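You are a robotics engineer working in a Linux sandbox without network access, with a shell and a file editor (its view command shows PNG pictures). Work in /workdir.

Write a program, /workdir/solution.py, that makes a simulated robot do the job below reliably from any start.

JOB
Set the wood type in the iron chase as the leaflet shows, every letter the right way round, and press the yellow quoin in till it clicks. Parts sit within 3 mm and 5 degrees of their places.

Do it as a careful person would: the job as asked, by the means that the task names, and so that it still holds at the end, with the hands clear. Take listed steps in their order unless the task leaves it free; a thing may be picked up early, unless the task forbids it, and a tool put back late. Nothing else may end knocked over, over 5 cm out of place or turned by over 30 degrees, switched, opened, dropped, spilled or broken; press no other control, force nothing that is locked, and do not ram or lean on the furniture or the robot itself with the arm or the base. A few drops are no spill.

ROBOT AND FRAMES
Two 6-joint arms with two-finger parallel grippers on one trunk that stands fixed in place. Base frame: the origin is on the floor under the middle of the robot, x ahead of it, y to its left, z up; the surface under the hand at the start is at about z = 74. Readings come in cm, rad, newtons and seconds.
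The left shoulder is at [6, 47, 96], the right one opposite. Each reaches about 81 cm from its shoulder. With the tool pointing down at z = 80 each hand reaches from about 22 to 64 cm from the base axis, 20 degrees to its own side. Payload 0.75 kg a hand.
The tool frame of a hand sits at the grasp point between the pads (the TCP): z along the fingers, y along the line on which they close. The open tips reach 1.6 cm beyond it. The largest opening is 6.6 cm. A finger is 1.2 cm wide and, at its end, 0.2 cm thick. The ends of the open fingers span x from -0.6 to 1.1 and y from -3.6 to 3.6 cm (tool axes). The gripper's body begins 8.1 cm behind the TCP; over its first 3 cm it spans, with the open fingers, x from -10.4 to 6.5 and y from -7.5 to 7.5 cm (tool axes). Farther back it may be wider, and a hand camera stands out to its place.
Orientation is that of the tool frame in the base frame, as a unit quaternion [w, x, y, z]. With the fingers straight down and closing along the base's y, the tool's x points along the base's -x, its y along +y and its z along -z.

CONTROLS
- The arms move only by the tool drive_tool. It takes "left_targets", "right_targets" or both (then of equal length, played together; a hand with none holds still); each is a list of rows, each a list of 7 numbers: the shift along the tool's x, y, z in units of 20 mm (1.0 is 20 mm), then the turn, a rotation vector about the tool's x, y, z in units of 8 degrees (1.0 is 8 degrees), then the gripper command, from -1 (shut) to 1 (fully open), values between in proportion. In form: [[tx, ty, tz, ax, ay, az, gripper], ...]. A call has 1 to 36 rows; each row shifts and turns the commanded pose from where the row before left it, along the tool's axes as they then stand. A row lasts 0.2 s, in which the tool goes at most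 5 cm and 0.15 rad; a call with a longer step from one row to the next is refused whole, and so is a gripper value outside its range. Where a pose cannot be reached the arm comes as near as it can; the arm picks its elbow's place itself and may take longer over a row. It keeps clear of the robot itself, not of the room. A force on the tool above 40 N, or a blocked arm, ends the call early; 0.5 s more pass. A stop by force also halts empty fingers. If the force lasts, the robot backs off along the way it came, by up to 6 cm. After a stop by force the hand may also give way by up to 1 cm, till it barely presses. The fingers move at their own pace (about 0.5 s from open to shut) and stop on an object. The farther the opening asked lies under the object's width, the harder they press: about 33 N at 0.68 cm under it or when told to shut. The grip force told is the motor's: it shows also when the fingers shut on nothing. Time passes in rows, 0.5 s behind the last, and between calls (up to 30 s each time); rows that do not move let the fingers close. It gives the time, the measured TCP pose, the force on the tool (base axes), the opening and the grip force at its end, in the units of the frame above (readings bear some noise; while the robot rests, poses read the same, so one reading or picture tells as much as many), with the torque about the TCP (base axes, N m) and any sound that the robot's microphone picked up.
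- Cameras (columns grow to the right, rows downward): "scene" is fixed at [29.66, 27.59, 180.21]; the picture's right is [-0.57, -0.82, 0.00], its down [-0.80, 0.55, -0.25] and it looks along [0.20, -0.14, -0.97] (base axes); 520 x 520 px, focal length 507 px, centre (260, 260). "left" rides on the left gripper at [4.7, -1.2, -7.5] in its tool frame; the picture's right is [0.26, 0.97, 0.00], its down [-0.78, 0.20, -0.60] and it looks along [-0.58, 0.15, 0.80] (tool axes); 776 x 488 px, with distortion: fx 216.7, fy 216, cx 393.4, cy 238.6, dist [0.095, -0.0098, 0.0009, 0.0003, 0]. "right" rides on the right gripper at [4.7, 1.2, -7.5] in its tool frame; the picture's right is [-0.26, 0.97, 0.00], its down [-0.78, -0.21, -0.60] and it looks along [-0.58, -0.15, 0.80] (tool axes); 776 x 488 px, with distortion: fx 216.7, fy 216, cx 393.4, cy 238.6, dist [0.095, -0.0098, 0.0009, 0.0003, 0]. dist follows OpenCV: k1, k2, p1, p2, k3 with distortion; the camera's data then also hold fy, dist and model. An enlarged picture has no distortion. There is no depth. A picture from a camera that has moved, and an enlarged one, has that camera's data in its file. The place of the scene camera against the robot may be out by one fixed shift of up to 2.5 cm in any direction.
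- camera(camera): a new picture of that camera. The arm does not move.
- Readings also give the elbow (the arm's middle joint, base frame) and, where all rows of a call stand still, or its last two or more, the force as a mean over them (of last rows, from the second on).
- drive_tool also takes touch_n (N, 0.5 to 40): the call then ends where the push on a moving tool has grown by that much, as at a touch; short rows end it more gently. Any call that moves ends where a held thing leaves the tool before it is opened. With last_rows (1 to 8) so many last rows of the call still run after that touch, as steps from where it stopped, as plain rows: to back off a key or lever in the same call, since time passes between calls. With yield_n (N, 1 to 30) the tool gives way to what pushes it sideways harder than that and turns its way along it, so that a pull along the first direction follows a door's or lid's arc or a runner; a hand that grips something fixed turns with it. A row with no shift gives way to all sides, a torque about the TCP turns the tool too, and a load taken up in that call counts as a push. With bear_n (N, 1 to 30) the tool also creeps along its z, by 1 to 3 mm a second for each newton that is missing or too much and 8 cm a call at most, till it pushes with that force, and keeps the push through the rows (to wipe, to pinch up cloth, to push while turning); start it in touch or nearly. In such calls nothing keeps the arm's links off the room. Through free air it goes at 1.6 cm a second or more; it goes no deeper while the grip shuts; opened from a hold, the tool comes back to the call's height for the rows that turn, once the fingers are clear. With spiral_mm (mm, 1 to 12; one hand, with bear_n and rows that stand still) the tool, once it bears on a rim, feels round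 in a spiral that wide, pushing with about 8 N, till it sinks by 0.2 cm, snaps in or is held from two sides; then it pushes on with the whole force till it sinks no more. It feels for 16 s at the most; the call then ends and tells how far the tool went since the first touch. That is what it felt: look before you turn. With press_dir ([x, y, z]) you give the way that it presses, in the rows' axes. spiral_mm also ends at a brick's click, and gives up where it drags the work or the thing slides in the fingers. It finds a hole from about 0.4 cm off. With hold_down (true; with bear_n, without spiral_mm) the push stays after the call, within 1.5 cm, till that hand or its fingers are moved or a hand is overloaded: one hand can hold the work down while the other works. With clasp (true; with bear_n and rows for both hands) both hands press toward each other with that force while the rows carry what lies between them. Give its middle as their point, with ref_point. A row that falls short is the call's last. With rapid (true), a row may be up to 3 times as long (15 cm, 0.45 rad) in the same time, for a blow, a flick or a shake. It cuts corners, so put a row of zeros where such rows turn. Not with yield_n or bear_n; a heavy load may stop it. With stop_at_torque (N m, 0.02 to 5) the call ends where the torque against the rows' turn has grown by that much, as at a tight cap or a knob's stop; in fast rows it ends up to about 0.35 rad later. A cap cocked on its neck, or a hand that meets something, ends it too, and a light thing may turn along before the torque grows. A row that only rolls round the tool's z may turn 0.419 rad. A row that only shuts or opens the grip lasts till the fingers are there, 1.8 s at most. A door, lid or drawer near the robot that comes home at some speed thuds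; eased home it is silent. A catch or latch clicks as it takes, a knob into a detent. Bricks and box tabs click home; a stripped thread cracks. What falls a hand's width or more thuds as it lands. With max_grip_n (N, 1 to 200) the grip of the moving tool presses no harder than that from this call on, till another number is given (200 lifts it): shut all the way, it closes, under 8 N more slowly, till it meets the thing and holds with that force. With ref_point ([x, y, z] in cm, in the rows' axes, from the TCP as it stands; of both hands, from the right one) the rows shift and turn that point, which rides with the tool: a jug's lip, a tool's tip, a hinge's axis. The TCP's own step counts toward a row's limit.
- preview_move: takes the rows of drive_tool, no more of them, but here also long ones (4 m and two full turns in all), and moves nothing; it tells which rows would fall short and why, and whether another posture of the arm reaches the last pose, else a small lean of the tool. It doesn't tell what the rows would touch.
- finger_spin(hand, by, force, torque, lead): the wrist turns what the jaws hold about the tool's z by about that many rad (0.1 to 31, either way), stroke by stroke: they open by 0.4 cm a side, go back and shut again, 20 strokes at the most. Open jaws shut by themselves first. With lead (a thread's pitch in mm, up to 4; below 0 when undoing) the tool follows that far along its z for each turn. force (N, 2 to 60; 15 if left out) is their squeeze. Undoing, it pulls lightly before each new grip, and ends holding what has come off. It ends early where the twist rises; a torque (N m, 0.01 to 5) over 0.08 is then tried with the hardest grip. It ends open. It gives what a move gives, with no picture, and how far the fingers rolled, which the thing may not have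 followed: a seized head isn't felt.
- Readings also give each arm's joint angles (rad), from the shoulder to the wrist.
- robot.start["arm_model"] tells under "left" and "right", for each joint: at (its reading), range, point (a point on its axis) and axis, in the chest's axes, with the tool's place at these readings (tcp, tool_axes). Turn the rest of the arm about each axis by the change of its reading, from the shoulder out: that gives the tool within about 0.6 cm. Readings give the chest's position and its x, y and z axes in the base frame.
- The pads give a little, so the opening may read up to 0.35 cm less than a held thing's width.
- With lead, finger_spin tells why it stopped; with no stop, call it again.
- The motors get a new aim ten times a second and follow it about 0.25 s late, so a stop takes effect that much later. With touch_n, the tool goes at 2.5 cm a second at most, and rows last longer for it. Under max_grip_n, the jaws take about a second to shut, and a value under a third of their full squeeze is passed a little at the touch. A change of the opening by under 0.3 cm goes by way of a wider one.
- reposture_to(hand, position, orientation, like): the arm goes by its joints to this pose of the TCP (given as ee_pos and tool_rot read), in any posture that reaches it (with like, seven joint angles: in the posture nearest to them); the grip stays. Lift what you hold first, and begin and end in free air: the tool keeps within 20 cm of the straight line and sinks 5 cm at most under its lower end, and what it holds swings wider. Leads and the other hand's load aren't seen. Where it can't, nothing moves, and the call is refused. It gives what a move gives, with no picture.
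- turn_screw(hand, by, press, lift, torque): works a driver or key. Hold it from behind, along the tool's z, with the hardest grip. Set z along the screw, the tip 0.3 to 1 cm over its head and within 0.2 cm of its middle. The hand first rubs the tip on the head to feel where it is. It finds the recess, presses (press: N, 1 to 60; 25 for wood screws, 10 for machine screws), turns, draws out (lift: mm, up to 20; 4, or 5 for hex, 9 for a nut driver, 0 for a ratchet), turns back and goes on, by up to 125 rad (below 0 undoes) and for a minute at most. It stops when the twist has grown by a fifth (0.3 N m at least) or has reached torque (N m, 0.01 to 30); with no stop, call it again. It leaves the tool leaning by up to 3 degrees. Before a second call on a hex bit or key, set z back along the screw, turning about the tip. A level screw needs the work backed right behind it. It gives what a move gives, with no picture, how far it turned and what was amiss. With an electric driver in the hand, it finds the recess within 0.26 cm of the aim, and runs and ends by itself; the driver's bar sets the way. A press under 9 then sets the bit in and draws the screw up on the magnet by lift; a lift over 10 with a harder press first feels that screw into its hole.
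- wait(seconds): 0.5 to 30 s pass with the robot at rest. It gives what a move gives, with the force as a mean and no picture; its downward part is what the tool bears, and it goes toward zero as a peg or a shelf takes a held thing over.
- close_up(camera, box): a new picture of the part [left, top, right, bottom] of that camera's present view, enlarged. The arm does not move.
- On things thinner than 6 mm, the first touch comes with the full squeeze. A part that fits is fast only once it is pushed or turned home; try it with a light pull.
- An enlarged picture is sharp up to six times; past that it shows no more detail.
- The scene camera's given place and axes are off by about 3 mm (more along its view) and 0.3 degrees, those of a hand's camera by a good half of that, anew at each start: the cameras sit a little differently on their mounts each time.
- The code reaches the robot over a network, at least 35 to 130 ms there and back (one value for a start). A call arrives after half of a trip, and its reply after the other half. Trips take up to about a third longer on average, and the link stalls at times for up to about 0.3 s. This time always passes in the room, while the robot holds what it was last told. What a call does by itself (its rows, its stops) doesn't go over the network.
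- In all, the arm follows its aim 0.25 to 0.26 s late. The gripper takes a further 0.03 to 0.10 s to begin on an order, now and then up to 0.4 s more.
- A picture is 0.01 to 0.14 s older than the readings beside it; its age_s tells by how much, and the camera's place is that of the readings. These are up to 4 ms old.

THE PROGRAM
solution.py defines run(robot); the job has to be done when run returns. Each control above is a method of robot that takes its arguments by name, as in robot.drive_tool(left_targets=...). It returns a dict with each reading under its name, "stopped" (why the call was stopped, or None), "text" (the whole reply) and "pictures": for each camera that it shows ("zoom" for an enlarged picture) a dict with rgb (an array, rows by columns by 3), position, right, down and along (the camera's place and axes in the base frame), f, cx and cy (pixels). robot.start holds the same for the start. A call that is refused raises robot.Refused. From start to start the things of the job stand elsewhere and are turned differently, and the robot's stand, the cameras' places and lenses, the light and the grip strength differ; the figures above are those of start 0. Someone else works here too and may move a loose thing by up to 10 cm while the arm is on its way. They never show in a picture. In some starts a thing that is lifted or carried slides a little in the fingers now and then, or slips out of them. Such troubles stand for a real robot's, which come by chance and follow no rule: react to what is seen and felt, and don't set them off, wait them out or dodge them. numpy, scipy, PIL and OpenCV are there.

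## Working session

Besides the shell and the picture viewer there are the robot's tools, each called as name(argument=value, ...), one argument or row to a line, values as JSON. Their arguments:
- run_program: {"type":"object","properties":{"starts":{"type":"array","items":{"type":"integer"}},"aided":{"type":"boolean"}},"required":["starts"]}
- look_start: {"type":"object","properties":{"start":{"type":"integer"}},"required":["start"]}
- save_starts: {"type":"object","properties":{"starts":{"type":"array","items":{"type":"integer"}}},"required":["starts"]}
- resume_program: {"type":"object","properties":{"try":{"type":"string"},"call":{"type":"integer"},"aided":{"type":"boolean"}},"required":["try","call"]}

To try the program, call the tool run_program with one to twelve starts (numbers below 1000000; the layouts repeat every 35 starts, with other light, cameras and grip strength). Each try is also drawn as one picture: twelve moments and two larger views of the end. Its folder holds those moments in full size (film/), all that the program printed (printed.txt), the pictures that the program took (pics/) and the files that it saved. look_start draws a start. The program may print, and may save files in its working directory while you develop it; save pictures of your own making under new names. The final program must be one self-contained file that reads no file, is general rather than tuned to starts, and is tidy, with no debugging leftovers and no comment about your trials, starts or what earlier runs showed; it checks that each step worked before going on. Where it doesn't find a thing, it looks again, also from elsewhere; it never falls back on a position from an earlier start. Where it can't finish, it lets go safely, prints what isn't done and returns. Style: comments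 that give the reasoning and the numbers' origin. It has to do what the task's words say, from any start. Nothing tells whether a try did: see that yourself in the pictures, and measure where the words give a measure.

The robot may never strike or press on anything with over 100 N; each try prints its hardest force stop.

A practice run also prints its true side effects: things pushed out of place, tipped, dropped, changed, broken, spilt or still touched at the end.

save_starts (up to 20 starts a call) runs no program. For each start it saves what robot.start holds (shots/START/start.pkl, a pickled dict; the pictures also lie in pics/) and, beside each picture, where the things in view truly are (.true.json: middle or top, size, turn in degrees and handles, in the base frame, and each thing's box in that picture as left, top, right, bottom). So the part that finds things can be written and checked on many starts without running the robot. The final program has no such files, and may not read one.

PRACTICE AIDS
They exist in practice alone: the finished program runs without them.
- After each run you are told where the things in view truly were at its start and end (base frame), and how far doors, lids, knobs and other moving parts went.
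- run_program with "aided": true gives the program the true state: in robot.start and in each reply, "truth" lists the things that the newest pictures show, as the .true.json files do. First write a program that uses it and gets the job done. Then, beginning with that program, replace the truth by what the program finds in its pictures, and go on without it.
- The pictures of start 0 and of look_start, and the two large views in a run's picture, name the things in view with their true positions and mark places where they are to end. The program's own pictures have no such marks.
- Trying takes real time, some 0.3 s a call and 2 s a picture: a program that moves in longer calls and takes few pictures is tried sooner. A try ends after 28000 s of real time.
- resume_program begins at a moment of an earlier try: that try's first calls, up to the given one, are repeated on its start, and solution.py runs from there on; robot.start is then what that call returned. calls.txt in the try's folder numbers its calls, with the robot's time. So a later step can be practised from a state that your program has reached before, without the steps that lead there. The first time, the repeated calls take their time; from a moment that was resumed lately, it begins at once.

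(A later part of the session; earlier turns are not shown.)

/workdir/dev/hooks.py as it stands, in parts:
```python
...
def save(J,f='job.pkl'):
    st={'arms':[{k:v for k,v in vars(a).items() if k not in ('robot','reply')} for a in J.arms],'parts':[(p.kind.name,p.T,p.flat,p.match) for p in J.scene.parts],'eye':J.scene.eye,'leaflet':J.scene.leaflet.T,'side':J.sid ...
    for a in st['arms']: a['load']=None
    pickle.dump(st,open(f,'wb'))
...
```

```bash
cd /workdir && cat > dev/lg <<'E'
#!/bin/bash
# compact log
d=$(ls -d /workdir/runs/$1* | head -1); shift
grep -v "grasp cost\|  seat\|  grip\|> fetch\|fingers" $d/log.txt | sed 's/np.float64//; s/  */ /g' | cut -c1-${W:-150}
E
chmod +x dev/lg; dev/lg 022 | grep -v " way \| lower"
```

```text
 0 > take E(-14.84 -29.85 1.00 y-118.4 t0.0) #69
 5 look 1 r ok 0.97/197 0.00/0 ch [0. 0. 0.] corr 0.02 0.03 E(-14.82 -29.81 1.00 y-118.8 t0.0) 0.91
 13 look 2 r ok 0.98/126 0.00/0 ch [0. 0. 0.] corr 0.01 0.03 E(-14.60 -29.66 5.14 y-119.2 t1.0~) 0.97
 13 > put E #77
 19 look 3 r ok 0.90/219 0.97/360 ch [ 0.02 -0.07 0.04] corr 0.00 0.01 E(5.12 -2.10 4.05 y-0.5 t1.6~) 0.94
 25 slide [ 1. -1. -0.] [ 6. -2.53 1.34] miss [-0.02 0.09 -0.08] [-0.04 0.16 0.14]
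 29 look 4 r ok 0.86/243 0.97/349 ch [ 0.03 -0.08 0.04] corr 0.01 0.03 E(6.02 -2.55 1.30 y0.2 t0.0) 0.97
 29 > take R(-10.14 -15.90 1.00 y-48.2 t0.0) #87
 36 look 5 r ok 0.99/242 0.87/136 ch [0. 0.02 0.08] corr 0.01 0.01 R(-10.10 -15.92 1.00 y-47.9 t0.0) 0.97
 46 look 6 r ok 0.99/237 0.88/105 ch [0.01 0.02 0.06] corr 0.00 0.01 R(-10.07 -16.06 5.00 y-48.0 t2.3~) 0.98
 46 > put R #96
 63 look 7 r ok 1.00/67 1.00/528 ch [ 0.01 -0. -0. ] corr 0.00 0.01 R(5.26 0.80 4.18 y0.4 t9.0~) 0.95
 68 slide [ 1. -1. -0.] [6.02 0.35 1.56] miss [ 0.02 0.06 -0.08] [ 0.17 -0.35 0.2 ]
 74 look 8 r ok 1.00/71 1.00/560 ch [ 0.01 -0.02 0.03] corr 0.00 0.01 R(5.98 0.45 1.30 y0.0 t0.0) 0.97
 74 > take R(-3.09 23.27 1.00 y-21.0 t0.0) #106
 88 look 9 l ok 0.97/248 0.00/0 ch [ 0.01 -0.02 0.03] corr 0.04 0.04 R(-3.09 23.20 1.00 y-21.0 t0.0) 0.97
 93 look 10 l ok 0.98/246 0.00/0 ch [ 0.01 -0.02 0.03] corr 0.02 0.03 R(-3.29 23.00 4.59 y-21.2 t1.3~) 0.96
 94 > put R #115
 98 look 11 l ok 0.87/117 0.95/357 ch [ 0.03 -0.08 0.18] corr 0.02 0.03 R(5.67 4.05 4.67 y0.2 t0.5~) 0.95
 104 slide [ 1. -1. -0.] [5.9 3.28 1.63] miss [-0.12 0.05 0.21] [-0.13 0.13 -0.1 ]
 110 look 12 l ok 0.90/114 0.94/337 ch [ 0.03 -0.05 0.09] corr 0.02 0.02 R(6.03 3.32 1.51 y-0.0 t1.8~) 0.93
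 110 > take Y(8.22 28.18 1.00 y-18.1 t0.0) #123
 116 look 13 l ok 0.93/202 0.00/0 ch [ 0.03 -0.05 0.09] corr 0.02 0.02 Y(8.22 28.12 1.00 y-18.2 t0.0) 0.96
 125 look 14 l ok 0.94/174 0.00/0 ch [ 0.03 -0.05 0.09] corr 0.01 0.01 Y(8.17 28.07 5.22 y-18.6 t0.9~) 0.98
 125 > put Y #130
 129 FORGET T(6.11 21.34 1.00 y27.4 t0.0) 0.0
 129 look 15 l ok 0.76/220 0.96/316 ch [ 0.01 -0.04 0.03] corr 0.01 0.04 Y(5.74 6.88 4.95 y-0.1 t0.1~) 0.94
 135 slide [ 0. -1.3 -0. ] [5.54 6.43 2.86] miss [-0.02 0.03 -0.06] [-0.1 -0.03 0.13]
 137 slide [ 0. -1. -0.] [5.76 6.47 1.54] miss [0.2 0.06 0.1 ] [-0.26 -0.2 0.31]
 138 slide [ 1. -0.5 -0. ] [5.91 6.48 1.36] miss [-0.11 0.08 -0.08] [0.22 0.3 0.13]
 142 look 16 l ok 0.80/256 0.98/275 ch [ 0.01 -0.05 0.01] corr 0.00 0.02 Y(5.99 6.50 1.30 y0.3 t0.0) 0.96
 160 survey 19 missing [] st(-14.45 26.34 0.57 y172.5 t0.0):94/0 st(-16.33 -18.11 0.58 y7.2 t0.0):95/0 qu(-16.65 0.07 0.55 y0.2 t0.0):84/0 Y(6.00 6.53
 160 > take st(-16.33 -18.11 0.58 y7.2 t0.0) #154
 170 look 17 r ok 0.99/220 0.00/0 ch [ 0.02 -0.02 -0. ] corr 0.01 0.02 st(-16.30 -18.17 0.58 y7.2 t0.0) 1.00
 175 look 18 r ok 1.00/126 0.00/0 ch [ 0.02 -0.02 -0. ] corr 0.00 0.00 st(-16.34 -18.23 4.66 y7.1 t1.1~) 1.00
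 175 > put strip #162
 180 look 19 r ok 0.96/95 1.00/372 ch [ 0.03 -0.02 -0.01] corr 0.00 0.01 st(1.10 0.57 5.33 y0.6 t5.6~) 0.98
 184 slide [-0. -1. -0.] [1.33 0.1 1.79] miss [-0.15 0.22 -0.25] [0.01 0.16 0.09]
 187 slide [-0. -0.7 -0. ] [1.19 0.12 1.18] miss [-0.29 0.24 0.19] [0.29 0.01 0.18]
 192 look 20 r ok 0.96/81 1.00/345 ch [ 0.03 -0.03 -0.06] corr 0.00 0.00 st(1.22 0.10 1.16 y-0.1 t1.1~) 0.95
 192 > push ('st(1.22 0.10 1.16 y-0.1 t1.1~)', (-0.14828284129971336)) #172
 203 slide [0. 0. 0.] [2.5 0.52 0.73] miss [0.01 0.05 0.02] [-0.03 -0.22 0.18]
 205 slide [ 1.7 -0. -0. ] [2.55 0.53 0.72] miss [0.06 0.06 0.01] [ 0.11 -0.08 0.29]
 206 slide [0. 0. 0.] [2.09 0.45 0.51] miss [-0.05 -0.02 -0.2 ] [-0.11 0.03 0.15]
 209 look 21 r ok 0.91/188 0.73/120 ch [ 0.04 -0.06 0.19] corr 0.00 0.02 st(3.35 0.09 0.83 y0.4 t3.0~) 0.90
 209 > take *(13.22 16.73 0.62 y14.0 t16.3~) #182
 220 look 22 l ok 0.83/192 0.82/147 ch [ 0.04 -0.01 -0.05] corr 0.02 0.03 *(13.38 16.86 0.78 y14.0 t18.8~) 0.94
 226 look 23 l ok 0.84/184 0.81/208 ch [ 0.05 -0. 0.09] corr 0.02 0.02 *(13.24 16.86 4.47 y13.4 t19.7~) 0.98
 226 > put * #194
 236 look 24 l ok 0.97/192 0.96/284 ch [ 0.04 -0.01 -0.06] corr 0.01 0.01 *(0.49 -6.18 4.96 y-90.0 t0.6~) 0.99
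 241 slide [ 1. -1. -0.] [ 0.84 -6.58 1.37] miss [-0.1 0.03 -0.05] [0.2 0.34 0.36]
 246 look 25 l ok 0.96/141 0.93/204 ch [ 0.04 -0.01 -0.04] corr 0.00 0.00 *(0.90 -6.56 1.30 y-90.1 t0.0) 0.97
 246 > take A(9.54 -28.40 1.00 y63.7 t0.0) #204
 256 look 26 r ok 0.99/137 0.00/0 ch [ 0.04 -0.01 -0.04] corr 0.01 0.03 A(9.54 -28.43 1.00 y63.8 t0.0) 0.83
 263 look 27 r ok 0.99/119 0.00/0 ch [ 0.04 -0.01 -0.04] corr 0.00 0.00 A(9.39 -28.57 4.61 y63.3 t4.8~) 0.85
 263 > put A #213
 268 look 28 r ok 0.87/230 0.98/295 ch [ 0.05 -0.03 -0.01] corr 0.00 0.01 A(-0.09 -2.54 5.29 y0.2 t8.4~) 0.82
 272 slide [ 1. -1. -0.] [ 0.72 -3.03 1.68] miss [-0.07 0.1 0.03] [ 0.12 -0.02 -0.31]
 277 look 29 r ok 0.85/214 0.99/287 ch [ 0.05 -0.01 -0.04] corr 0.00 0.01 A(0.84 -2.98 1.30 y0.8 t0.0) 0.83
 277 > take N(12.64 -13.72 0.75 y120.9 t18.4~) #221
 282 look 30 r ok 0.99/169 1.00/162 ch [ 0.03 -0.04 -0.07] corr 0.00 0.01 N(12.66 -13.75 0.70 y121.1 t18.0~) 0.98
 288 look 31 r ok 1.00/227 0.99/173 ch [ 0.03 -0.03 -0.04] corr 0.00 0.01 N(12.71 -13.66 5.58 y121.8 t17.6~) 1.00
 288 > put N #227
 292 look 32 r ok 0.78/246 0.93/272 ch [ 0.07 -0.12 0.07] corr 0.00 0.00 N(0.21 0.91 5.08 y179.1 t0.6~) 0.97
 299 slide [ 1. -1. -0.] [0.76 0.29 1.36] miss [-0.21 0.11 -0.06] [0.09 0.18 0.1 ]
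 303 look 33 r ok 0.72/247 0.95/312 ch [ 0.08 -0.15 0.08] corr 0.00 0.00 N(0.77 0.30 1.30 y-179.4 t0.0) 0.97
 303 > take D(13.74 -7.19 0.10 y-53.7 t0.0) #237
 306 look 34 r ok 0.99/113 0.91/138 ch [ 0.04 -0.05 0.06] corr 0.00 0.00 D(13.73 -7.23 0.10 y-54.0 t0.0) 0.94
 311 look 35 r ok 0.97/149 0.96/140 ch [ 0.04 -0.06 0.02] corr 0.00 0.00 D(13.56 -7.30 4.50 y-54.3 t0.3~) 0.94
 312 > put D #243
 316 look 36 r ok 0.84/218 0.97/241 ch [ 0.07 -0.06 0.11] corr 0.00 0.01 D(0.26 3.94 5.17 y-0.4 t0.5~) 0.93
 320 slide [ 1. -1. -0.] [0.92 3.29 1.53] miss [-0.04 0.06 -0.13] [0.06 0.09 0.42]
 325 look 37 r ok 0.84/269 0.99/291 ch [ 0.07 -0.09 0.05] corr 0.00 0.00 D(0.84 3.29 1.30 y0.4 t0.0) 0.90
 326 > take *(13.36 -21.14 0.62 y31.9 t13.8~) #251
 333 look 38 r ok 0.90/215 0.97/189 ch [-0. -0.04 0.19] corr 0.00 0.00 *(13.37 -21.17 0.71 y32.1 t14.2~) 0.94
 341 look 39 r ok 0.98/114 0.90/246 ch [ 0. -0.02 0.08] corr 0.00 0.01 *(13.48 -21.05 5.50 y32.3 t13.5~) 1.00
 341 > put * #260
 345 look 40 r ok 0.98/297 0.97/109 ch [ 0.02 -0.05 -0.03] corr 0.00 0.01 *(0.45 6.97 4.90 y90.0 t1.2~) 0.99
 349 slide [-0. -1.3 -0. ] [0.29 6.37 2.58] miss [-0.19 0.03 -0.33] [0.09 0.16 0.14]
 350 slide [-0. -1.3 -0. ] [0.29 6.35 2.66] miss [-0.19 0. -0.25] [0.02 0.03 0.27]
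 353 slide [-0. -1. -0.] [0.52 6.43 1.52] miss [0.05 0.08 0.09] [0.33 0.06 0.19]
 355 slide [ 1. -0.5 0. ] [0.92 6.48 1.58] miss [-0. 0.13 0.15] [ 0.44 -0.35 0.13]
 359 look 41 r ok 0.98/195 0.99/188 ch [ 0.04 -0.05 -0.07] corr 0.00 0.02 *(0.88 6.47 1.30 y90.2 t0.0) 1.00
 359 > push ('st(3.23 -0.12 0.86 y0.2 t3.0~)', (0.5099724750900546)) #271
 359 > take st(-14.45 26.34 0.57 y172.5 t0.0) #271
 369 look 42 l ok 0.96/145 0.00/0 ch [ 0.04 -0.05 -0.07] corr 0.02 0.03 st(-14.38 26.12 0.89 y172.7 t2.6~) 0.99
 374 look 43 l ok 0.97/139 0.00/0 ch [ 0.04 -0.05 -0.07] corr 0.00 0.00 st(-14.32 25.95 4.72 y173.2 t2.3~) 1.00
 374 > put strip #281
 378 look 44 l ok 0.84/192 1.00/246 ch [ 0.05 -0.06 -0.09] corr 0.00 0.01 st(-3.61 0.58 4.85 y-179.8 t6.5~) 1.00
 383 slide [-0. -1. -0.] [-3.43 -0.25 2.29] miss [ 0.18 -0.09 0.24] [-0.35 -0.17 0.15]
 386 slide [-0. -0.7 -0. ] [-3.27 -0.21 1.47] miss [ 0.33 -0.06 0.48] [-0.46 -0.19 0.11]
 387 slide [-0. -0.7 -1. ] [-3.41 -0.23 1.17] miss [ 0.2 -0.07 0.18] [-0.54 -0.27 0.28]
 391 look 45 l ok 0.80/158 0.98/330 ch [ 0.04 -0.07 -0.07] corr 0.00 0.00 st(-3.40 -0.08 0.87 y179.5 t0.0) 0.96
 391 > push ('st(3.23 -0.14 0.86 y0.3 t3.0~)', (0.6355041534241701)) #293
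 392 > push ('st(-3.40 -0.08 0.87 y179.5 t0.0)', (-0.7602274131858803)) #293
 396 slide [0. 0. 0.] [-3.02 -1.84 0.7 ] miss [-0.19 -0.11 -0.06] [ 0.15 0.06 -0.35]
 397 slide [ 1.7 -0. 0. ] [-2.83 -1.88 0.77] miss [ 0. -0.16 0.01] [-0.17 -0.26 -0.17]
 398 slide [0. 0. 0.] [-3.22 -1.8 0.77] miss [-0.04 -0.08 0.01] [-0.09 -0.33 0.01]
 401 look 46 l ok 0.97/118 0.94/381 ch [ 0.17 -0.1 0.13] corr 0.00 0.00 st(-1.57 -0.13 1.01 y-179.9 t1.3~) 0.83
 401 > take B(-12.65 13.84 1.00 y105.5 t0.0) #300
 407 look 47 l ok 0.96/228 0.98/158 ch [ 0.17 -0.07 0.21] corr 0.01 0.04 B(-12.62 13.87 1.00 y105.5 t0.0) 0.99
 413 look 48 l ok 0.96/246 0.99/153 ch [ 0.18 -0.07 0.21] corr 0.01 0.02 B(-12.64 14.26 5.17 y105.7 t0.9~) 0.95
 413 > put B #308
 418 look 49 l ok 0.94/126 0.99/184 ch [ 0.16 -0.06 0.22] corr 0.00 0.02 B(-4.69 -6.26 4.62 y0.2 t1.8~) 0.94
 423 slide [ 1. -1. 0.] [-4.18 -6.95 1.75] miss [-0.16 -0.02 0.35] [ 0.15 -0.04 -0.12]
 425 slide [ 1. -1. -1.] [-4.16 -6.92 1.42] miss [-0.14 0.01 0.02] [ 0.03 -0.04 -0.14]
 429 look 50 l ok 0.97/119 0.89/155 ch [ 0.17 -0.08 0.21] corr 0.01 0.01 B(-4.05 -6.89 1.30 y0.3 t0.0) 0.97
 429 > take R(-8.03 -34.30 0.46 y-121.5 t17.0~) #317
 438 look 51 r ok 0.97/141 0.00/0 ch [ 0.17 -0.08 0.21] corr 0.01 0.01 R(-8.14 -34.25 0.59 y-121.9 t17.5~) 0.82
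 446 look 52 r ok 0.99/158 0.00/0 ch [ 0.17 -0.08 0.21] corr 0.00 0.01 R(-8.35 -34.15 5.22 y-122.0 t17.3~) 0.89
 446 > put R #327
 451 look 53 r ok 0.83/179 0.95/384 ch [ 0.18 -0.12 0.23] corr 0.00 0.01 R(-5.06 -3.28 4.77 y0.4 t1.9~) 0.82
 455 slide [ 1. -1. 0.] [-4.25 -3.99 1.37] miss [-0.25 0.05 -0.03] [-0.09 0.29 0.24]
 458 look 54 r ok 0.86/87 0.99/416 ch [ 0.17 -0.11 0.15] corr 0.00 0.00 R(-4.25 -3.99 1.30 y0.2 t0.0) 0.86
 459 > take I(14.20 -0.82 0.10 y23.4 t0.0) #336
 468 look 55 l ok 0.93/141 0.93/228 ch [ 0.18 -0.08 0.17] corr 0.00 0.00 I(14.13 -0.80 0.10 y23.4 t0.0) 0.92
 474 look 56 l ok 0.94/140 0.94/216 ch [ 0.17 -0.08 0.17] corr 0.00 0.01 I(14.04 -0.57 4.19 y23.3 t1.7~) 0.87
 474 > put I #348
 478 look 57 l ok 0.97/271 0.89/391 ch [ 0.17 -0.1 0.19] corr 0.01 0.02 I(-4.23 -1.41 6.02 y-0.4 t6.7~) 0.86
 485 slide [ 1. -1. 0.] [-4.32 -1.62 1.59] miss [-0.14 0.1 -0.05] [0.32 0.08 0.33]
 490 look 58 l ok 0.99/181 0.95/346 ch [ 0.17 -0.11 0.22] corr 0.00 0.00 I(-4.14 -1.65 1.30 y0.9 t0.0) 0.96
 491 > take G(6.80 38.10 0.10 y92.4 t0.0) #359
 494 look 59 l ok 0.99/75 0.00/0 ch [ 0.17 -0.11 0.22] corr 0.01 0.01 G(6.78 38.05 0.10 y92.2 t0.0) 0.87
 499 look 60 l ok 0.99/108 0.00/0 ch [ 0.17 -0.11 0.22] corr 0.00 0.00 G(6.63 38.19 4.93 y91.7 t0.1~) 0.85
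 499 > put G #366
 504 look 61 l ok 0.78/130 0.95/274 ch [ 0.18 -0.09 0.11] corr 0.00 0.02 G(-4.62 1.74 4.91 y0.2 t0.6~) 0.90
 509 slide [ 1. -1. 0.] [-4.15 0.56 1.61] miss [-0.12 -0.09 0.19] [-0.08 0.06 0.01]
 513 look 62 l ok 0.77/110 0.97/256 ch [ 0.16 -0.1 0.25] corr 0.01 0.02 G(-4.08 0.77 1.30 y-0.0 t0.0) 0.91
 513 > take H(-2.56 -14.10 1.00 y114.2 t0.0) #376
 523 look 63 r ok 0.99/193 0.96/253 ch [ 0.2 -0.09 0.16] corr 0.00 0.01 H(-2.56 -14.15 1.00 y114.0 t0.0) 0.93
 529 look 64 r ok 0.99/190 1.00/296 ch [ 0.19 -0.07 0.16] corr 0.00 0.00 H(-2.55 -14.32 4.86 y113.7 t0.6~) 0.87
 529 > put H #386
 540 look 65 r ok 0.97/143 0.92/340 ch [ 0.2 -0.14 0.17] corr 0.00 0.01 H(-4.74 4.65 5.09 y-179.1 t0.2~) 0.83
 544 slide [ 1. -1. 0.] [-4.15 3.83 1.39] miss [-0.13 0.06 -0.26] [ 0.23 0.04 -0.06]
 546 slide [ 1. -1. 0.] [-4.05 3.84 1.71] miss [-0.03 0.06 0.06] [ 0.15 -0.06 0.1 ]
 551 look 66 r ok 1.00/100 0.93/394 ch [ 0.18 -0.1 0.25] corr 0.00 0.00 H(-4.03 3.79 1.47 y-179.5 t4.5~) 0.88
 551 > take T(1.86 27.46 1.00 y19.8 t0.0) #396
 562 look 67 l ok 0.90/310 0.74/117 ch [ 0.2 -0.07 0.44] corr 0.01 0.01 T(1.86 27.47 1.00 y20.0 t0.0) 0.89
 570 look 68 l ok 0.96/298 0.80/81 ch [ 0.2 -0.1 0.39] corr 0.00 0.01 T(1.94 27.72 4.90 y20.5 t1.3~) 0.89
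 570 > put T #405
 574 look 69 l ok 0.88/198 0.96/353 ch [ 0.18 -0.11 0.31] corr 0.00 0.01 T(-4.40 7.85 5.20 y0.8 t1.0~) 0.73
 580 slide [ 0.01 -1.3 0. ] [-4.52 6.6 2.95] miss [-0. -0.09 0.06] [-0.33 -0.23 0. ]
 585 slide [ 0.01 -1. 0. ] [-4.24 6.64 1.76] miss [ 0.28 -0.05 0.12] [-0.57 -0.32 0.18]
 588 slide [ 1. -0.49 0. ] [-4.15 6.62 1.67] miss [-0.08 -0.08 0.03] [-0.33 -0.23 -0.07]
 594 look 70 l ok 0.79/126 0.97/444 ch [ 0.18 -0.12 0.26] corr 0.00 0.01 T(-4.15 6.82 1.30 y0.1 t0.0) 0.83
 594 > take G(-4.06 0.61 1.30 y0.3 t0.1) #416
 602 look 71 l ok 0.78/197 0.98/298 ch [ 0.18 -0.13 0.25] corr 0.00 0.00 G(-4.03 0.63 1.30 y0.3 t0.0) 0.92
 613 look 72 l ok 0.79/251 0.95/273 ch [ 0.19 -0.15 0.22] corr 0.00 0.00 G(-4.02 0.56 5.68 y0.3 t12.1~) 0.94
 613 > put None #427
 617 look 73 l ok 0.96/346 1.00/20 ch [ 0.21 -0.15 0.22] corr 0.01 0.01 G(-8.03 16.12 5.85 y0.3 t1.4~) 0.95
 627 look 74 l ok 0.95/336 1.00/4 ch [ 0.2 -0.15 0.22] corr 0.01 0.01 G(-8.32 16.29 1.00 y-0.2 t0.0) 0.98
 628 > take H(-4.02 3.75 1.49 y179.8 t0.5~) #434
 631 look 75 l ok 0.80/219 0.97/264 ch [ 0.18 -0.13 0.24] corr 0.00 0.00 H(-4.13 3.90 1.30 y-179.7 t0.0) 0.94
 639 look 76 l ok 0.80/211 0.94/196 ch [ 0.18 -0.09 0.2 ] corr 0.00 0.00 H(-4.33 3.88 4.56 y179.7 t10.1~) 0.96
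 639 > put None #443
 645 look 77 l ok 0.94/218 0.75/152 ch [ 0.21 -0.11 0.37] corr 0.00 0.00 H(-3.82 17.87 5.49 y90.2 t0.6~) 0.86
 653 look 78 l ok 0.94/253 0.78/126 ch [ 0.2 -0.1 0.41] corr 0.00 0.00 H(-4.03 18.10 1.00 y89.9 t0.0) 0.91
 653 > take T(-4.48 6.87 1.30 y-0.1 t0.0) #449
 657 look 79 l ok 0.86/125 0.93/208 ch [ 0.17 -0.13 0.13] corr 0.00 0.00 T(-4.49 6.84 1.30 y0.9 t0.0) 0.90
 662 look 80 l ok 0.85/135 0.92/212 ch [ 0.19 -0.12 0.17] corr 0.00 0.00 T(-4.57 6.73 5.11 y0.1 t2.5~) 0.94
 662 > put None #456
 667 look 81 l ok 0.94/278 0.00/0 ch [ 0.19 -0.12 0.17] corr 0.00 0.00 T(2.20 17.85 5.44 y60.2 t1.3~) 0.99
 672 look 82 l ok 0.92/281 0.00/0 ch [ 0.19 -0.12 0.17] corr 0.00 0.00 T(2.13 18.03 1.00 y60.9 t0.0) 0.99
 673 > take G(-8.35 16.33 1.00 y-0.2 t0.0) #462
 678 look 83 l ok 0.93/218 0.95/205 ch [ 0.18 -0.11 0.21] corr 0.00 0.00 G(-8.34 16.31 1.00 y-0.4 t0.0) 0.93
 686 look 84 l ok 0.90/229 0.94/282 ch [ 0.2 -0.12 0.19] corr 0.00 0.00 G(-8.28 16.42 5.32 y-0.6 t0.2~) 0.83
 686 > put G #469
 690 look 85 l ok 0.77/149 0.97/249 ch [ 0.2 -0.11 0.23] corr 0.00 0.01 G(-4.92 1.18 4.69 y-0.4 t0.7~) 0.88
 693 slide [ 1. -1. 0.] [-4.16 0.55 1.79] miss [-0.14 -0.08 0.14] [-0.04 0. -0.05]
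 698 look 86 l ok 0.80/128 0.98/253 ch [ 0.18 -0.11 0.21] corr 0.00 0.01 G(-4.05 0.74 1.30 y0.6 t0.0) 0.89
 698 > take H(-4.04 18.13 1.00 y89.6 t0.0) #477
 701 look 87 l ok 0.93/280 0.80/87 ch [ 0.2 -0.13 0.33] corr 0.00 0.00 H(-4.05 18.08 1.00 y90.2 t0.0) 0.92
 709 look 88 l ok 0.96/236 0.86/106 ch [ 0.2 -0.14 0.33] corr 0.00 0.00 H(-4.00 18.09 5.05 y89.8 t0.5~) 0.85
 709 > put H #486
 714 look 89 l ok 0.83/245 0.99/159 ch [ 0.18 -0.11 0.07] corr 0.00 0.00 H(-4.78 4.53 4.91 y-179.6 t0.5~) 0.97
 719 slide [ 1. -1. 0.] [-4.14 3.79 1.59] miss [-0.11 -0.02 0.17] [0.03 0.09 0.13]
 723 look 90 l ok 0.80/216 0.98/274 ch [ 0.2 -0.13 0.24] corr 0.00 0.00 H(-4.10 3.95 1.30 y-179.7 t0.0) 0.92
 723 > take T(2.13 18.08 1.00 y60.1 t0.0) #495
 728 look 91 l ok 0.97/256 0.72/104 ch [ 0.16 -0.12 0.32] corr 0.00 0.00 T(2.10 18.02 1.00 y60.6 t0.0) 0.88
 733 look 92 l ok 0.95/240 0.74/90 ch [ 0.16 -0.13 0.35] corr 0.00 0.00 T(2.09 18.25 5.13 y60.2 t0.6~) 0.80
 733 > put T #501
 737 look 93 l ok 0.82/165 0.95/384 ch [ 0.2 -0.13 0.26] corr 0.00 0.00 T(-4.39 7.67 4.96 y0.5 t0.8~) 0.71
 742 slide [ 0. 0. -1.] [-4.54 7.18 2.67] miss [-0.05 0.01 -0.23] [0.1 0.14 0.01]
 744 slide [ 0.01 -1.3 0. ] [-4.49 6.53 2.86] miss [-0. -0.14 -0.04] [-0.22 -0.02 0.24]
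 747 slide [ 0. -1. 0.] [-4.22 6.56 1.59] miss [ 0.26 -0.11 0.17] [-0.61 -0.44 -0.22]
 749 slide [ 1. -0.5 0. ] [-4.11 6.57 1.46] miss [-0.08 -0.11 0.04] [-0.21 -0.19 -0.15]
 753 look 94 l ok 0.78/129 0.97/452 ch [ 0.19 -0.14 0.25] corr 0.00 0.00 T(-4.09 6.78 1.30 y0.5 t0.0) 0.84
 754 > take G(-4.05 0.61 1.30 y0.3 t0.0) #515
 757 look 95 l ok 0.67/354 0.95/256 ch [ 0.2 -0.15 0.22] corr 0.00 0.01 G(-4.02 0.63 1.30 y0.4 t0.0) 0.75
 763 look 96 l ok 0.64/261 0.94/175 ch [ 0.21 -0.13 0.3 ] corr 0.00 0.00 G(-4.12 0.65 5.19 y0.0 t0.7~) 0.85
 763 > put None #521
 766 look 97 l ok 0.87/314 0.94/256 ch [ 0.2 -0.12 0.2 ] corr 0.00 0.01 G(-8.20 16.52 5.59 y0.0 t0.8~) 0.90
 774 look 98 l ok 0.79/345 0.92/331 ch [ 0.19 -0.12 0.25] corr 0.01 0.01 G(-8.35 16.57 1.00 y-0.2 t0.0) 0.81
 775 > take H(-4.21 3.81 1.30 y-176.3 t0.0) #529
 780 look 99 l ok 0.79/178 0.95/262 ch [ 0.21 -0.11 0.24] corr 0.00 0.00 H(-4.08 3.89 1.30 y-179.9 t0.0) 0.93
 789 look 100 l ok 0.83/236 0.99/185 ch [ 0.22 -0.11 0.17] corr 0.00 0.00 H(-3.93 3.64 4.91 y179.9 t0.2~) 0.96
 789 > put None #540
 794 look 101 l ok 0.94/238 0.89/133 ch [ 0.21 -0.14 0.3 ] corr 0.00 0.00 H(-3.97 17.88 5.29 y89.9 t0.8~) 0.92
 802 look 102 l ok 0.94/254 0.79/107 ch [ 0.22 -0.14 0.36] corr 0.00 0.00 H(-4.00 18.12 1.00 y90.2 t0.0) 0.85
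 802 > take T(-4.17 6.79 1.30 y0.6 t0.0) #548
 805 look 103 l ok 0.82/121 0.93/213 ch [ 0.18 -0.17 0.14] corr 0.00 0.00 T(-4.19 6.76 1.30 y1.1 t0.0) 0.92
 809 look 104 l ok 0.84/130 0.92/209 ch [ 0.2 -0.13 0.19] corr 0.00 0.00 T(-4.27 6.76 5.13 y0.0 t2.6~) 0.93
 809 > put None #554
 813 look 105 l ok 0.93/265 0.00/0 ch [ 0.2 -0.13 0.19] corr 0.00 0.00 T(2.27 17.85 5.15 y59.8 t0.7~) 1.00
 818 look 106 l ok 0.93/278 0.00/0 ch [ 0.2 -0.13 0.19] corr 0.00 0.00 T(2.07 18.02 1.00 y60.6 t0.0) 0.96
 819 > take G(-8.37 16.52 1.00 y-0.2 t0.0) #561
 823 look 107 l ok 0.92/205 0.91/193 ch [ 0.2 -0.13 0.23] corr 0.00 0.00 G(-8.35 16.48 1.00 y-0.2 t0.0) 0.95
 828 look 108 l ok 0.93/216 0.93/181 ch [ 0.2 -0.14 0.15] corr 0.00 0.00 G(-8.35 16.67 4.88 y0.0 t1.4~) 0.90
 828 > put G #569
 831 look 109 l ok 0.92/112 0.97/279 ch [ 0.21 -0.15 0.07] corr 0.00 0.00 G(-4.63 1.43 5.13 y0.0 t8.0~) 0.83
 836 slide [ 1. -1. 0.] [-4.22 0.48 1.71] miss [-0.07 -0.11 0.06] [-0.35 -0.06 -0.07]
 840 look 110 l ok 0.91/98 0.98/272 ch [ 0.2 -0.15 0.19] corr 0.00 0.00 G(-4.07 0.69 1.30 y1.9 t0.0) 0.83
 840 > take H(-4.00 18.16 1.00 y89.8 t0.0) #578
 843 look 111 l ok 0.93/281 0.83/84 ch [ 0.22 -0.15 0.34] corr 0.00 0.00 H(-3.98 18.11 1.00 y90.1 t0.0) 0.90
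 849 look 112 l ok 0.95/240 0.85/105 ch [ 0.21 -0.17 0.34] corr 0.00 0.00 H(-4.04 18.24 5.19 y90.2 t1.4~) 0.84
 849 > put H #584
 854 look 113 l ok 0.82/143 0.93/316 ch [ 0.23 -0.13 0.17] corr 0.00 0.00 H(-4.82 4.76 4.73 y0.8 t0.2~) 0.82
 858 slide [ 1. -1. 0.] [-4.08 3.61 1.87] miss [-0.09 -0.18 0.22] [ 0.11 0. -0.31]
 864 look 114 l ok 0.76/119 0.98/339 ch [ 0.22 -0.15 0.19] corr 0.00 0.00 H(-4.05 3.82 1.30 y0.3 t0.0) 0.88
 864 > take T(2.08 18.06 1.00 y60.0 t0.0) #592
 867 look 115 l ok 0.96/258 0.72/106 ch [ 0.19 -0.15 0.37] corr 0.00 0.00 T(2.02 18.02 1.00 y60.6 t0.0) 0.89
 873 look 116 l ok 0.97/238 0.75/95 ch [ 0.25 -0.15 0.42] corr 0.00 0.00 T(2.04 18.00 5.20 y60.1 t0.6~) 0.79
 873 > put T #598
 876 look 117 l ok 0.79/184 0.97/287 ch [ 0.21 -0.15 0.28] corr 0.00 0.00 T(-4.62 7.74 5.23 y0.7 t8.3~) 0.81
 881 slide [ 0.01 -1.3 0. ] [-4.44 6.53 3.27] miss [ 0.19 -0.12 0.15] [-0.35 -0.06 -0.16]
 886 slide [ 0. -1. 0.] [-4.29 6.55 1.95] miss [ 0.34 -0.1 0.3 ] [-0.42 -0.48 0.11]
 888 slide [ 0. -1. -1.] [-4.41 6.58 1.54] miss [ 0.22 -0.07 -0.1 ] [-0.42 -0.32 0.11]
 890 slide [ 1. -0.5 0. ] [-4.23 6.58 1.57] miss [-0.05 -0.08 -0.08] [-0.07 0.02 -0.44]
 895 look 118 l ok 0.76/173 0.95/379 ch [ 0.2 -0.17 0.24] corr 0.00 0.00 T(-4.10 6.74 1.30 y1.2 t0.0) 0.77
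 896 > take G(-4.08 0.61 1.30 y0.1 t0.0) #612
 899 look 119 l ok 0.75/146 0.95/308 ch [ 0.21 -0.15 0.23] corr 0.00 0.00 G(-4.07 0.56 1.30 y0.3 t0.0) 0.82
 907 look 120 l ok 0.81/203 0.89/273 ch [ 0.22 -0.16 0.2 ] corr 0.00 0.00 G(-4.12 0.62 5.58 y0.5 t2.1~) 0.82
 907 > put None #620
 911 look 121 l ok 0.90/266 0.94/297 ch [ 0.21 -0.18 0.1 ] corr 0.00 0.00 G(-8.25 16.38 5.54 y-0.6 t1.6~) 0.91
 918 look 122 l ok 0.89/238 0.91/263 ch [ 0.2 -0.17 0.11] corr 0.00 0.00 G(-8.48 16.73 1.00 y0.3 t0.0) 0.89
 918 > take H(-4.06 3.82 1.30 y0.3 t0.0) #627
 921 look 123 l ok 0.75/101 0.83/446 ch [ 0.22 -0.15 0.21] corr 0.00 0.00 H(-4.05 3.85 1.30 y0.4 t0.0) 0.78
 928 look 124 l ok 0.81/190 0.77/315 ch [ 0.23 -0.15 0.19] corr 0.00 0.00 H(-4.06 3.90 5.16 y0.6 t0.9~) 0.83
 928 > put None #634
 931 look 125 l ok 0.98/184 0.95/116 ch [ 0.2 -0.15 0.24] corr 0.00 0.00 H(-2.37 16.49 5.60 y-0.2 t0.5~) 0.79
 937 look 126 l ok 0.94/157 0.79/257 ch [ 0.22 -0.14 0.28] corr 0.00 0.00 H(-2.31 16.72 1.00 y-0.1 t0.0) 0.90
 937 > take T(-4.10 6.94 1.38 y0.7 t1.6~) #641
 942 look 127 l ok 0.85/140 0.95/196 ch [ 0.2 -0.14 0.16] corr 0.00 0.00 T(-4.10 6.78 1.30 y1.1 t0.0) 0.90
 948 look 128 l ok 0.88/131 0.93/208 ch [ 0.21 -0.15 0.19] corr 0.00 0.00 T(-4.14 6.59 5.27 y1.1 t0.6~) 0.93
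 948 > put None #648
 952 look 129 l ok 0.95/265 0.00/0 ch [ 0.21 -0.15 0.19] corr 0.00 0.00 T(4.77 17.87 5.28 y59.8 t0.2~) 1.00
 957 look 130 l ok 0.96/268 0.00/0 ch [ 0.21 -0.15 0.19] corr 0.00 0.00 T(5.13 18.04 1.00 y60.3 t0.0) 0.97
 957 > take I(-4.52 -1.00 1.85 y2.4 t4.2~) #656
 962 look 131 l ok 0.71/251 0.95/277 ch [ 0.22 -0.13 0.24] corr 0.00 0.00 I(-4.41 -1.04 1.77 y1.2 t2.6~) 0.78
 968 look 132 l ok 0.73/164 0.95/198 ch [ 0.22 -0.1 0.26] corr 0.00 0.00 I(-4.53 -1.03 4.31 y1.3 t0.5~) 0.82
 968 > put I #664
 970 look 133 l ok 0.76/177 0.97/235 ch [ 0.23 -0.15 0.24] corr 0.00 0.00 I(-4.68 -0.66 4.83 y0.4 t0.9~) 0.80
 978 slide [ 1. -1. 0.] [-4.06 -1.92 1.57] miss [-0.09 -0.15 0.15] [-0.34 0.07 -0.21]
 983 look 134 l ok 0.69/180 0.98/195 ch [ 0.21 -0.12 0.34] corr 0.00 0.00 I(-4.03 -1.70 1.30 y0.1 t0.0) 0.82
 983 > take G(-8.50 16.73 1.00 y0.5 t0.0) #675
 985 look 135 l ok 0.91/225 0.89/205 ch [ 0.21 -0.16 0.2 ] corr 0.00 0.00 G(-8.48 16.72 1.00 y0.3 t0.0) 0.93
 992 look 136 l ok 0.92/221 0.88/198 ch [ 0.22 -0.17 0.19] corr 0.00 0.00 G(-8.23 16.56 5.38 y0.3 t0.7~) 0.90
 992 > put G #682
 995 look 137 l ok 0.91/109 0.98/256 ch [ 0.21 -0.16 0.09] corr 0.00 0.00 G(-4.87 1.20 5.12 y0.5 t8.4~) 0.85
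 999 slide [ 1. -1. 0.] [-4.21 0.45 1.83] miss [-0.06 -0.13 0.18] [-0.06 -0.06 0.05]
1003 look 138 l ok 0.88/94 0.95/303 ch [ 0.21 -0.14 0.21] corr 0.00 0.00 G(-4.12 0.75 1.30 y2.1 t0.0) 0.91
1003 > take H(-2.30 16.74 1.00 y-0.3 t0.0) #690
1006 look 139 l ok 0.90/199 0.97/216 ch [ 0.23 -0.15 0.27] corr 0.00 0.00 H(-2.29 16.68 1.00 y-0.0 t0.0) 0.95
1012 look 140 l ok 0.93/209 0.94/103 ch [ 0.23 -0.17 0.25] corr 0.00 0.00 H(-2.21 16.69 5.42 y0.0 t1.2~) 0.98
1012 > put H #697
1021 look 141 l ok 0.95/177 0.88/263 ch [ 0.23 -0.19 0.07] corr 0.00 0.01 H(-4.85 4.50 5.56 y-179.7 t7.7~) 0.94
1028 slide [ 1. -1. 0.] [-4.03 3.71 1.87] miss [-0.06 -0.02 0.22] [0.1 0.23 0.01]
1033 look 142 l ok 0.96/129 0.96/298 ch [ 0.23 -0.16 0.22] corr 0.00 0.00 H(-4.07 3.91 1.30 y180.0 t0.0) 0.91
1033 > take T(5.10 18.11 1.00 y59.9 t0.0) #707
1038 look 143 l ok 0.98/217 0.71/78 ch [ 0.23 -0.16 0.44] corr 0.00 0.00 T(5.06 18.05 1.00 y60.3 t0.0) 0.88
1045 look 144 l ok 0.97/203 0.76/99 ch [ 0.23 -0.19 0.4 ] corr 0.00 0.00 T(4.87 18.09 4.83 y60.4 t0.6~) 0.81
1045 > put T #713
1049 look 145 l ok 0.83/178 0.92/364 ch [ 0.23 -0.17 0.3 ] corr 0.00 0.00 T(-4.39 7.63 5.13 y0.4 t0.4~) 0.70
1055 slide [ 0.01 -1.3 0. ] [-4.39 6.49 2.94] miss [ 0.07 -0.14 0.05] [-0.1 -0.12 0.1 ]
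1060 slide [ 0.01 -1. 0. ] [-4.15 6.52 1.81] miss [ 0.31 -0.11 0.17] [-0.48 -0.7 0.21]
1063 slide [ 1. -0.49 0. ] [-4.08 6.53 1.74] miss [-0.07 -0.1 0.1 ] [-0.02 -0.04 -0.05]
1069 look 146 l ok 0.82/136 0.96/428 ch [ 0.23 -0.18 0.26] corr 0.00 0.00 T(-4.04 6.79 1.30 y0.2 t0.0) 0.83
1069 > take G(-4.06 0.57 1.30 y0.4 t0.1) #724
1077 FORGET A(1.36 -3.82 0.93 y0.1 t4.3~) 0.1891891891891892
1078 look 147 l ok 0.77/182 0.99/305 ch [ 0.22 -0.18 0.25] corr 0.00 0.00 G(-4.02 0.58 1.30 y0.8 t0.0) 0.92
1088 look 148 l ok 0.79/231 0.99/247 ch [ 0.26 -0.19 0.22] corr 0.00 0.00 G(-4.02 0.54 5.26 y0.0 t0.4~) 0.94
1088 > put None #733
1092 look 149 l ok 0.95/328 0.95/55 ch [ 0.28 -0.2 0.26] corr 0.00 0.00 G(-2.25 16.22 5.42 y-0.2 t0.7~) 0.96
1102 look 150 l ok 0.93/328 0.91/53 ch [ 0.29 -0.19 0.3 ] corr 0.00 0.00 G(-2.35 16.48 1.00 y0.4 t0.0) 0.93
1114 survey 15 missing ['A', 'I', 'strip'] qu(-16.59 -0.04 0.54 y0.0 t0.1):84/0 Y(6.38 6.31 1.27 y-0.4 t0.3):89/0 M(6.29 -6.26 1.30 y0.2 t0.0):93/0 G(
1122 survey 15 missing ['A', 'I', 'strip'] qu(-16.59 -0.04 0.54 y0.0 t0.1):84/0 Y(6.38 6.32 1.26 y-0.4 t0.4):89/0 M(6.29 -6.26 1.30 y0.2 t0.1):93/0 G(
1131 survey 15 missing ['A', 'I', 'strip'] qu(-16.59 -0.04 0.54 y0.0 t0.1):84/0 Y(6.38 6.31 1.25 y-0.4 t0.4):89/0 M(6.29 -6.26 1.30 y0.2 t0.1):93/0 G(
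```

```bash
cd /workdir && ls runs/022_start14/st | tr '\n' ' '; ls runs/022_start14/pics | head -8; python -c "
from PIL import Image
ims=[Image.open('runs/022_start14/ov/%03d.jpg'%k) for k in (42,70,20,69)]
w,h=ims[0].size
W=Image.new('RGB',(w*2,h*2)); [W.paste(im,(k%2*w,k//2*h)) for k,im in enumerate(ims)]; W.save('pics/t.png')"
```

```text
106.pkl 123.pkl 142.pkl 172.pkl 182.pkl 204.pkl 221.pkl 237.pkl 251.pkl 271.pkl 293.pkl 300.pkl 317.pkl 336.pkl 359.pkl 376.pkl 396.pkl 416.pkl 434.pkl 449.pkl 462.pkl 477.pkl 495.pkl 515.pkl 529.pkl 548.pkl 561.pkl 578.pkl 592.pkl 612.pkl 627.pkl 641.pkl 656.pkl 675.pkl 69.pkl 690.pkl 707.pkl 724.pkl 741.pkl 87.pkl 093_zoom.json
093_zoom.png
095_zoom.json
095_zoom.png
102_zoom.json
102_zoom.png
105_zoom.json
105_zoom.png
```

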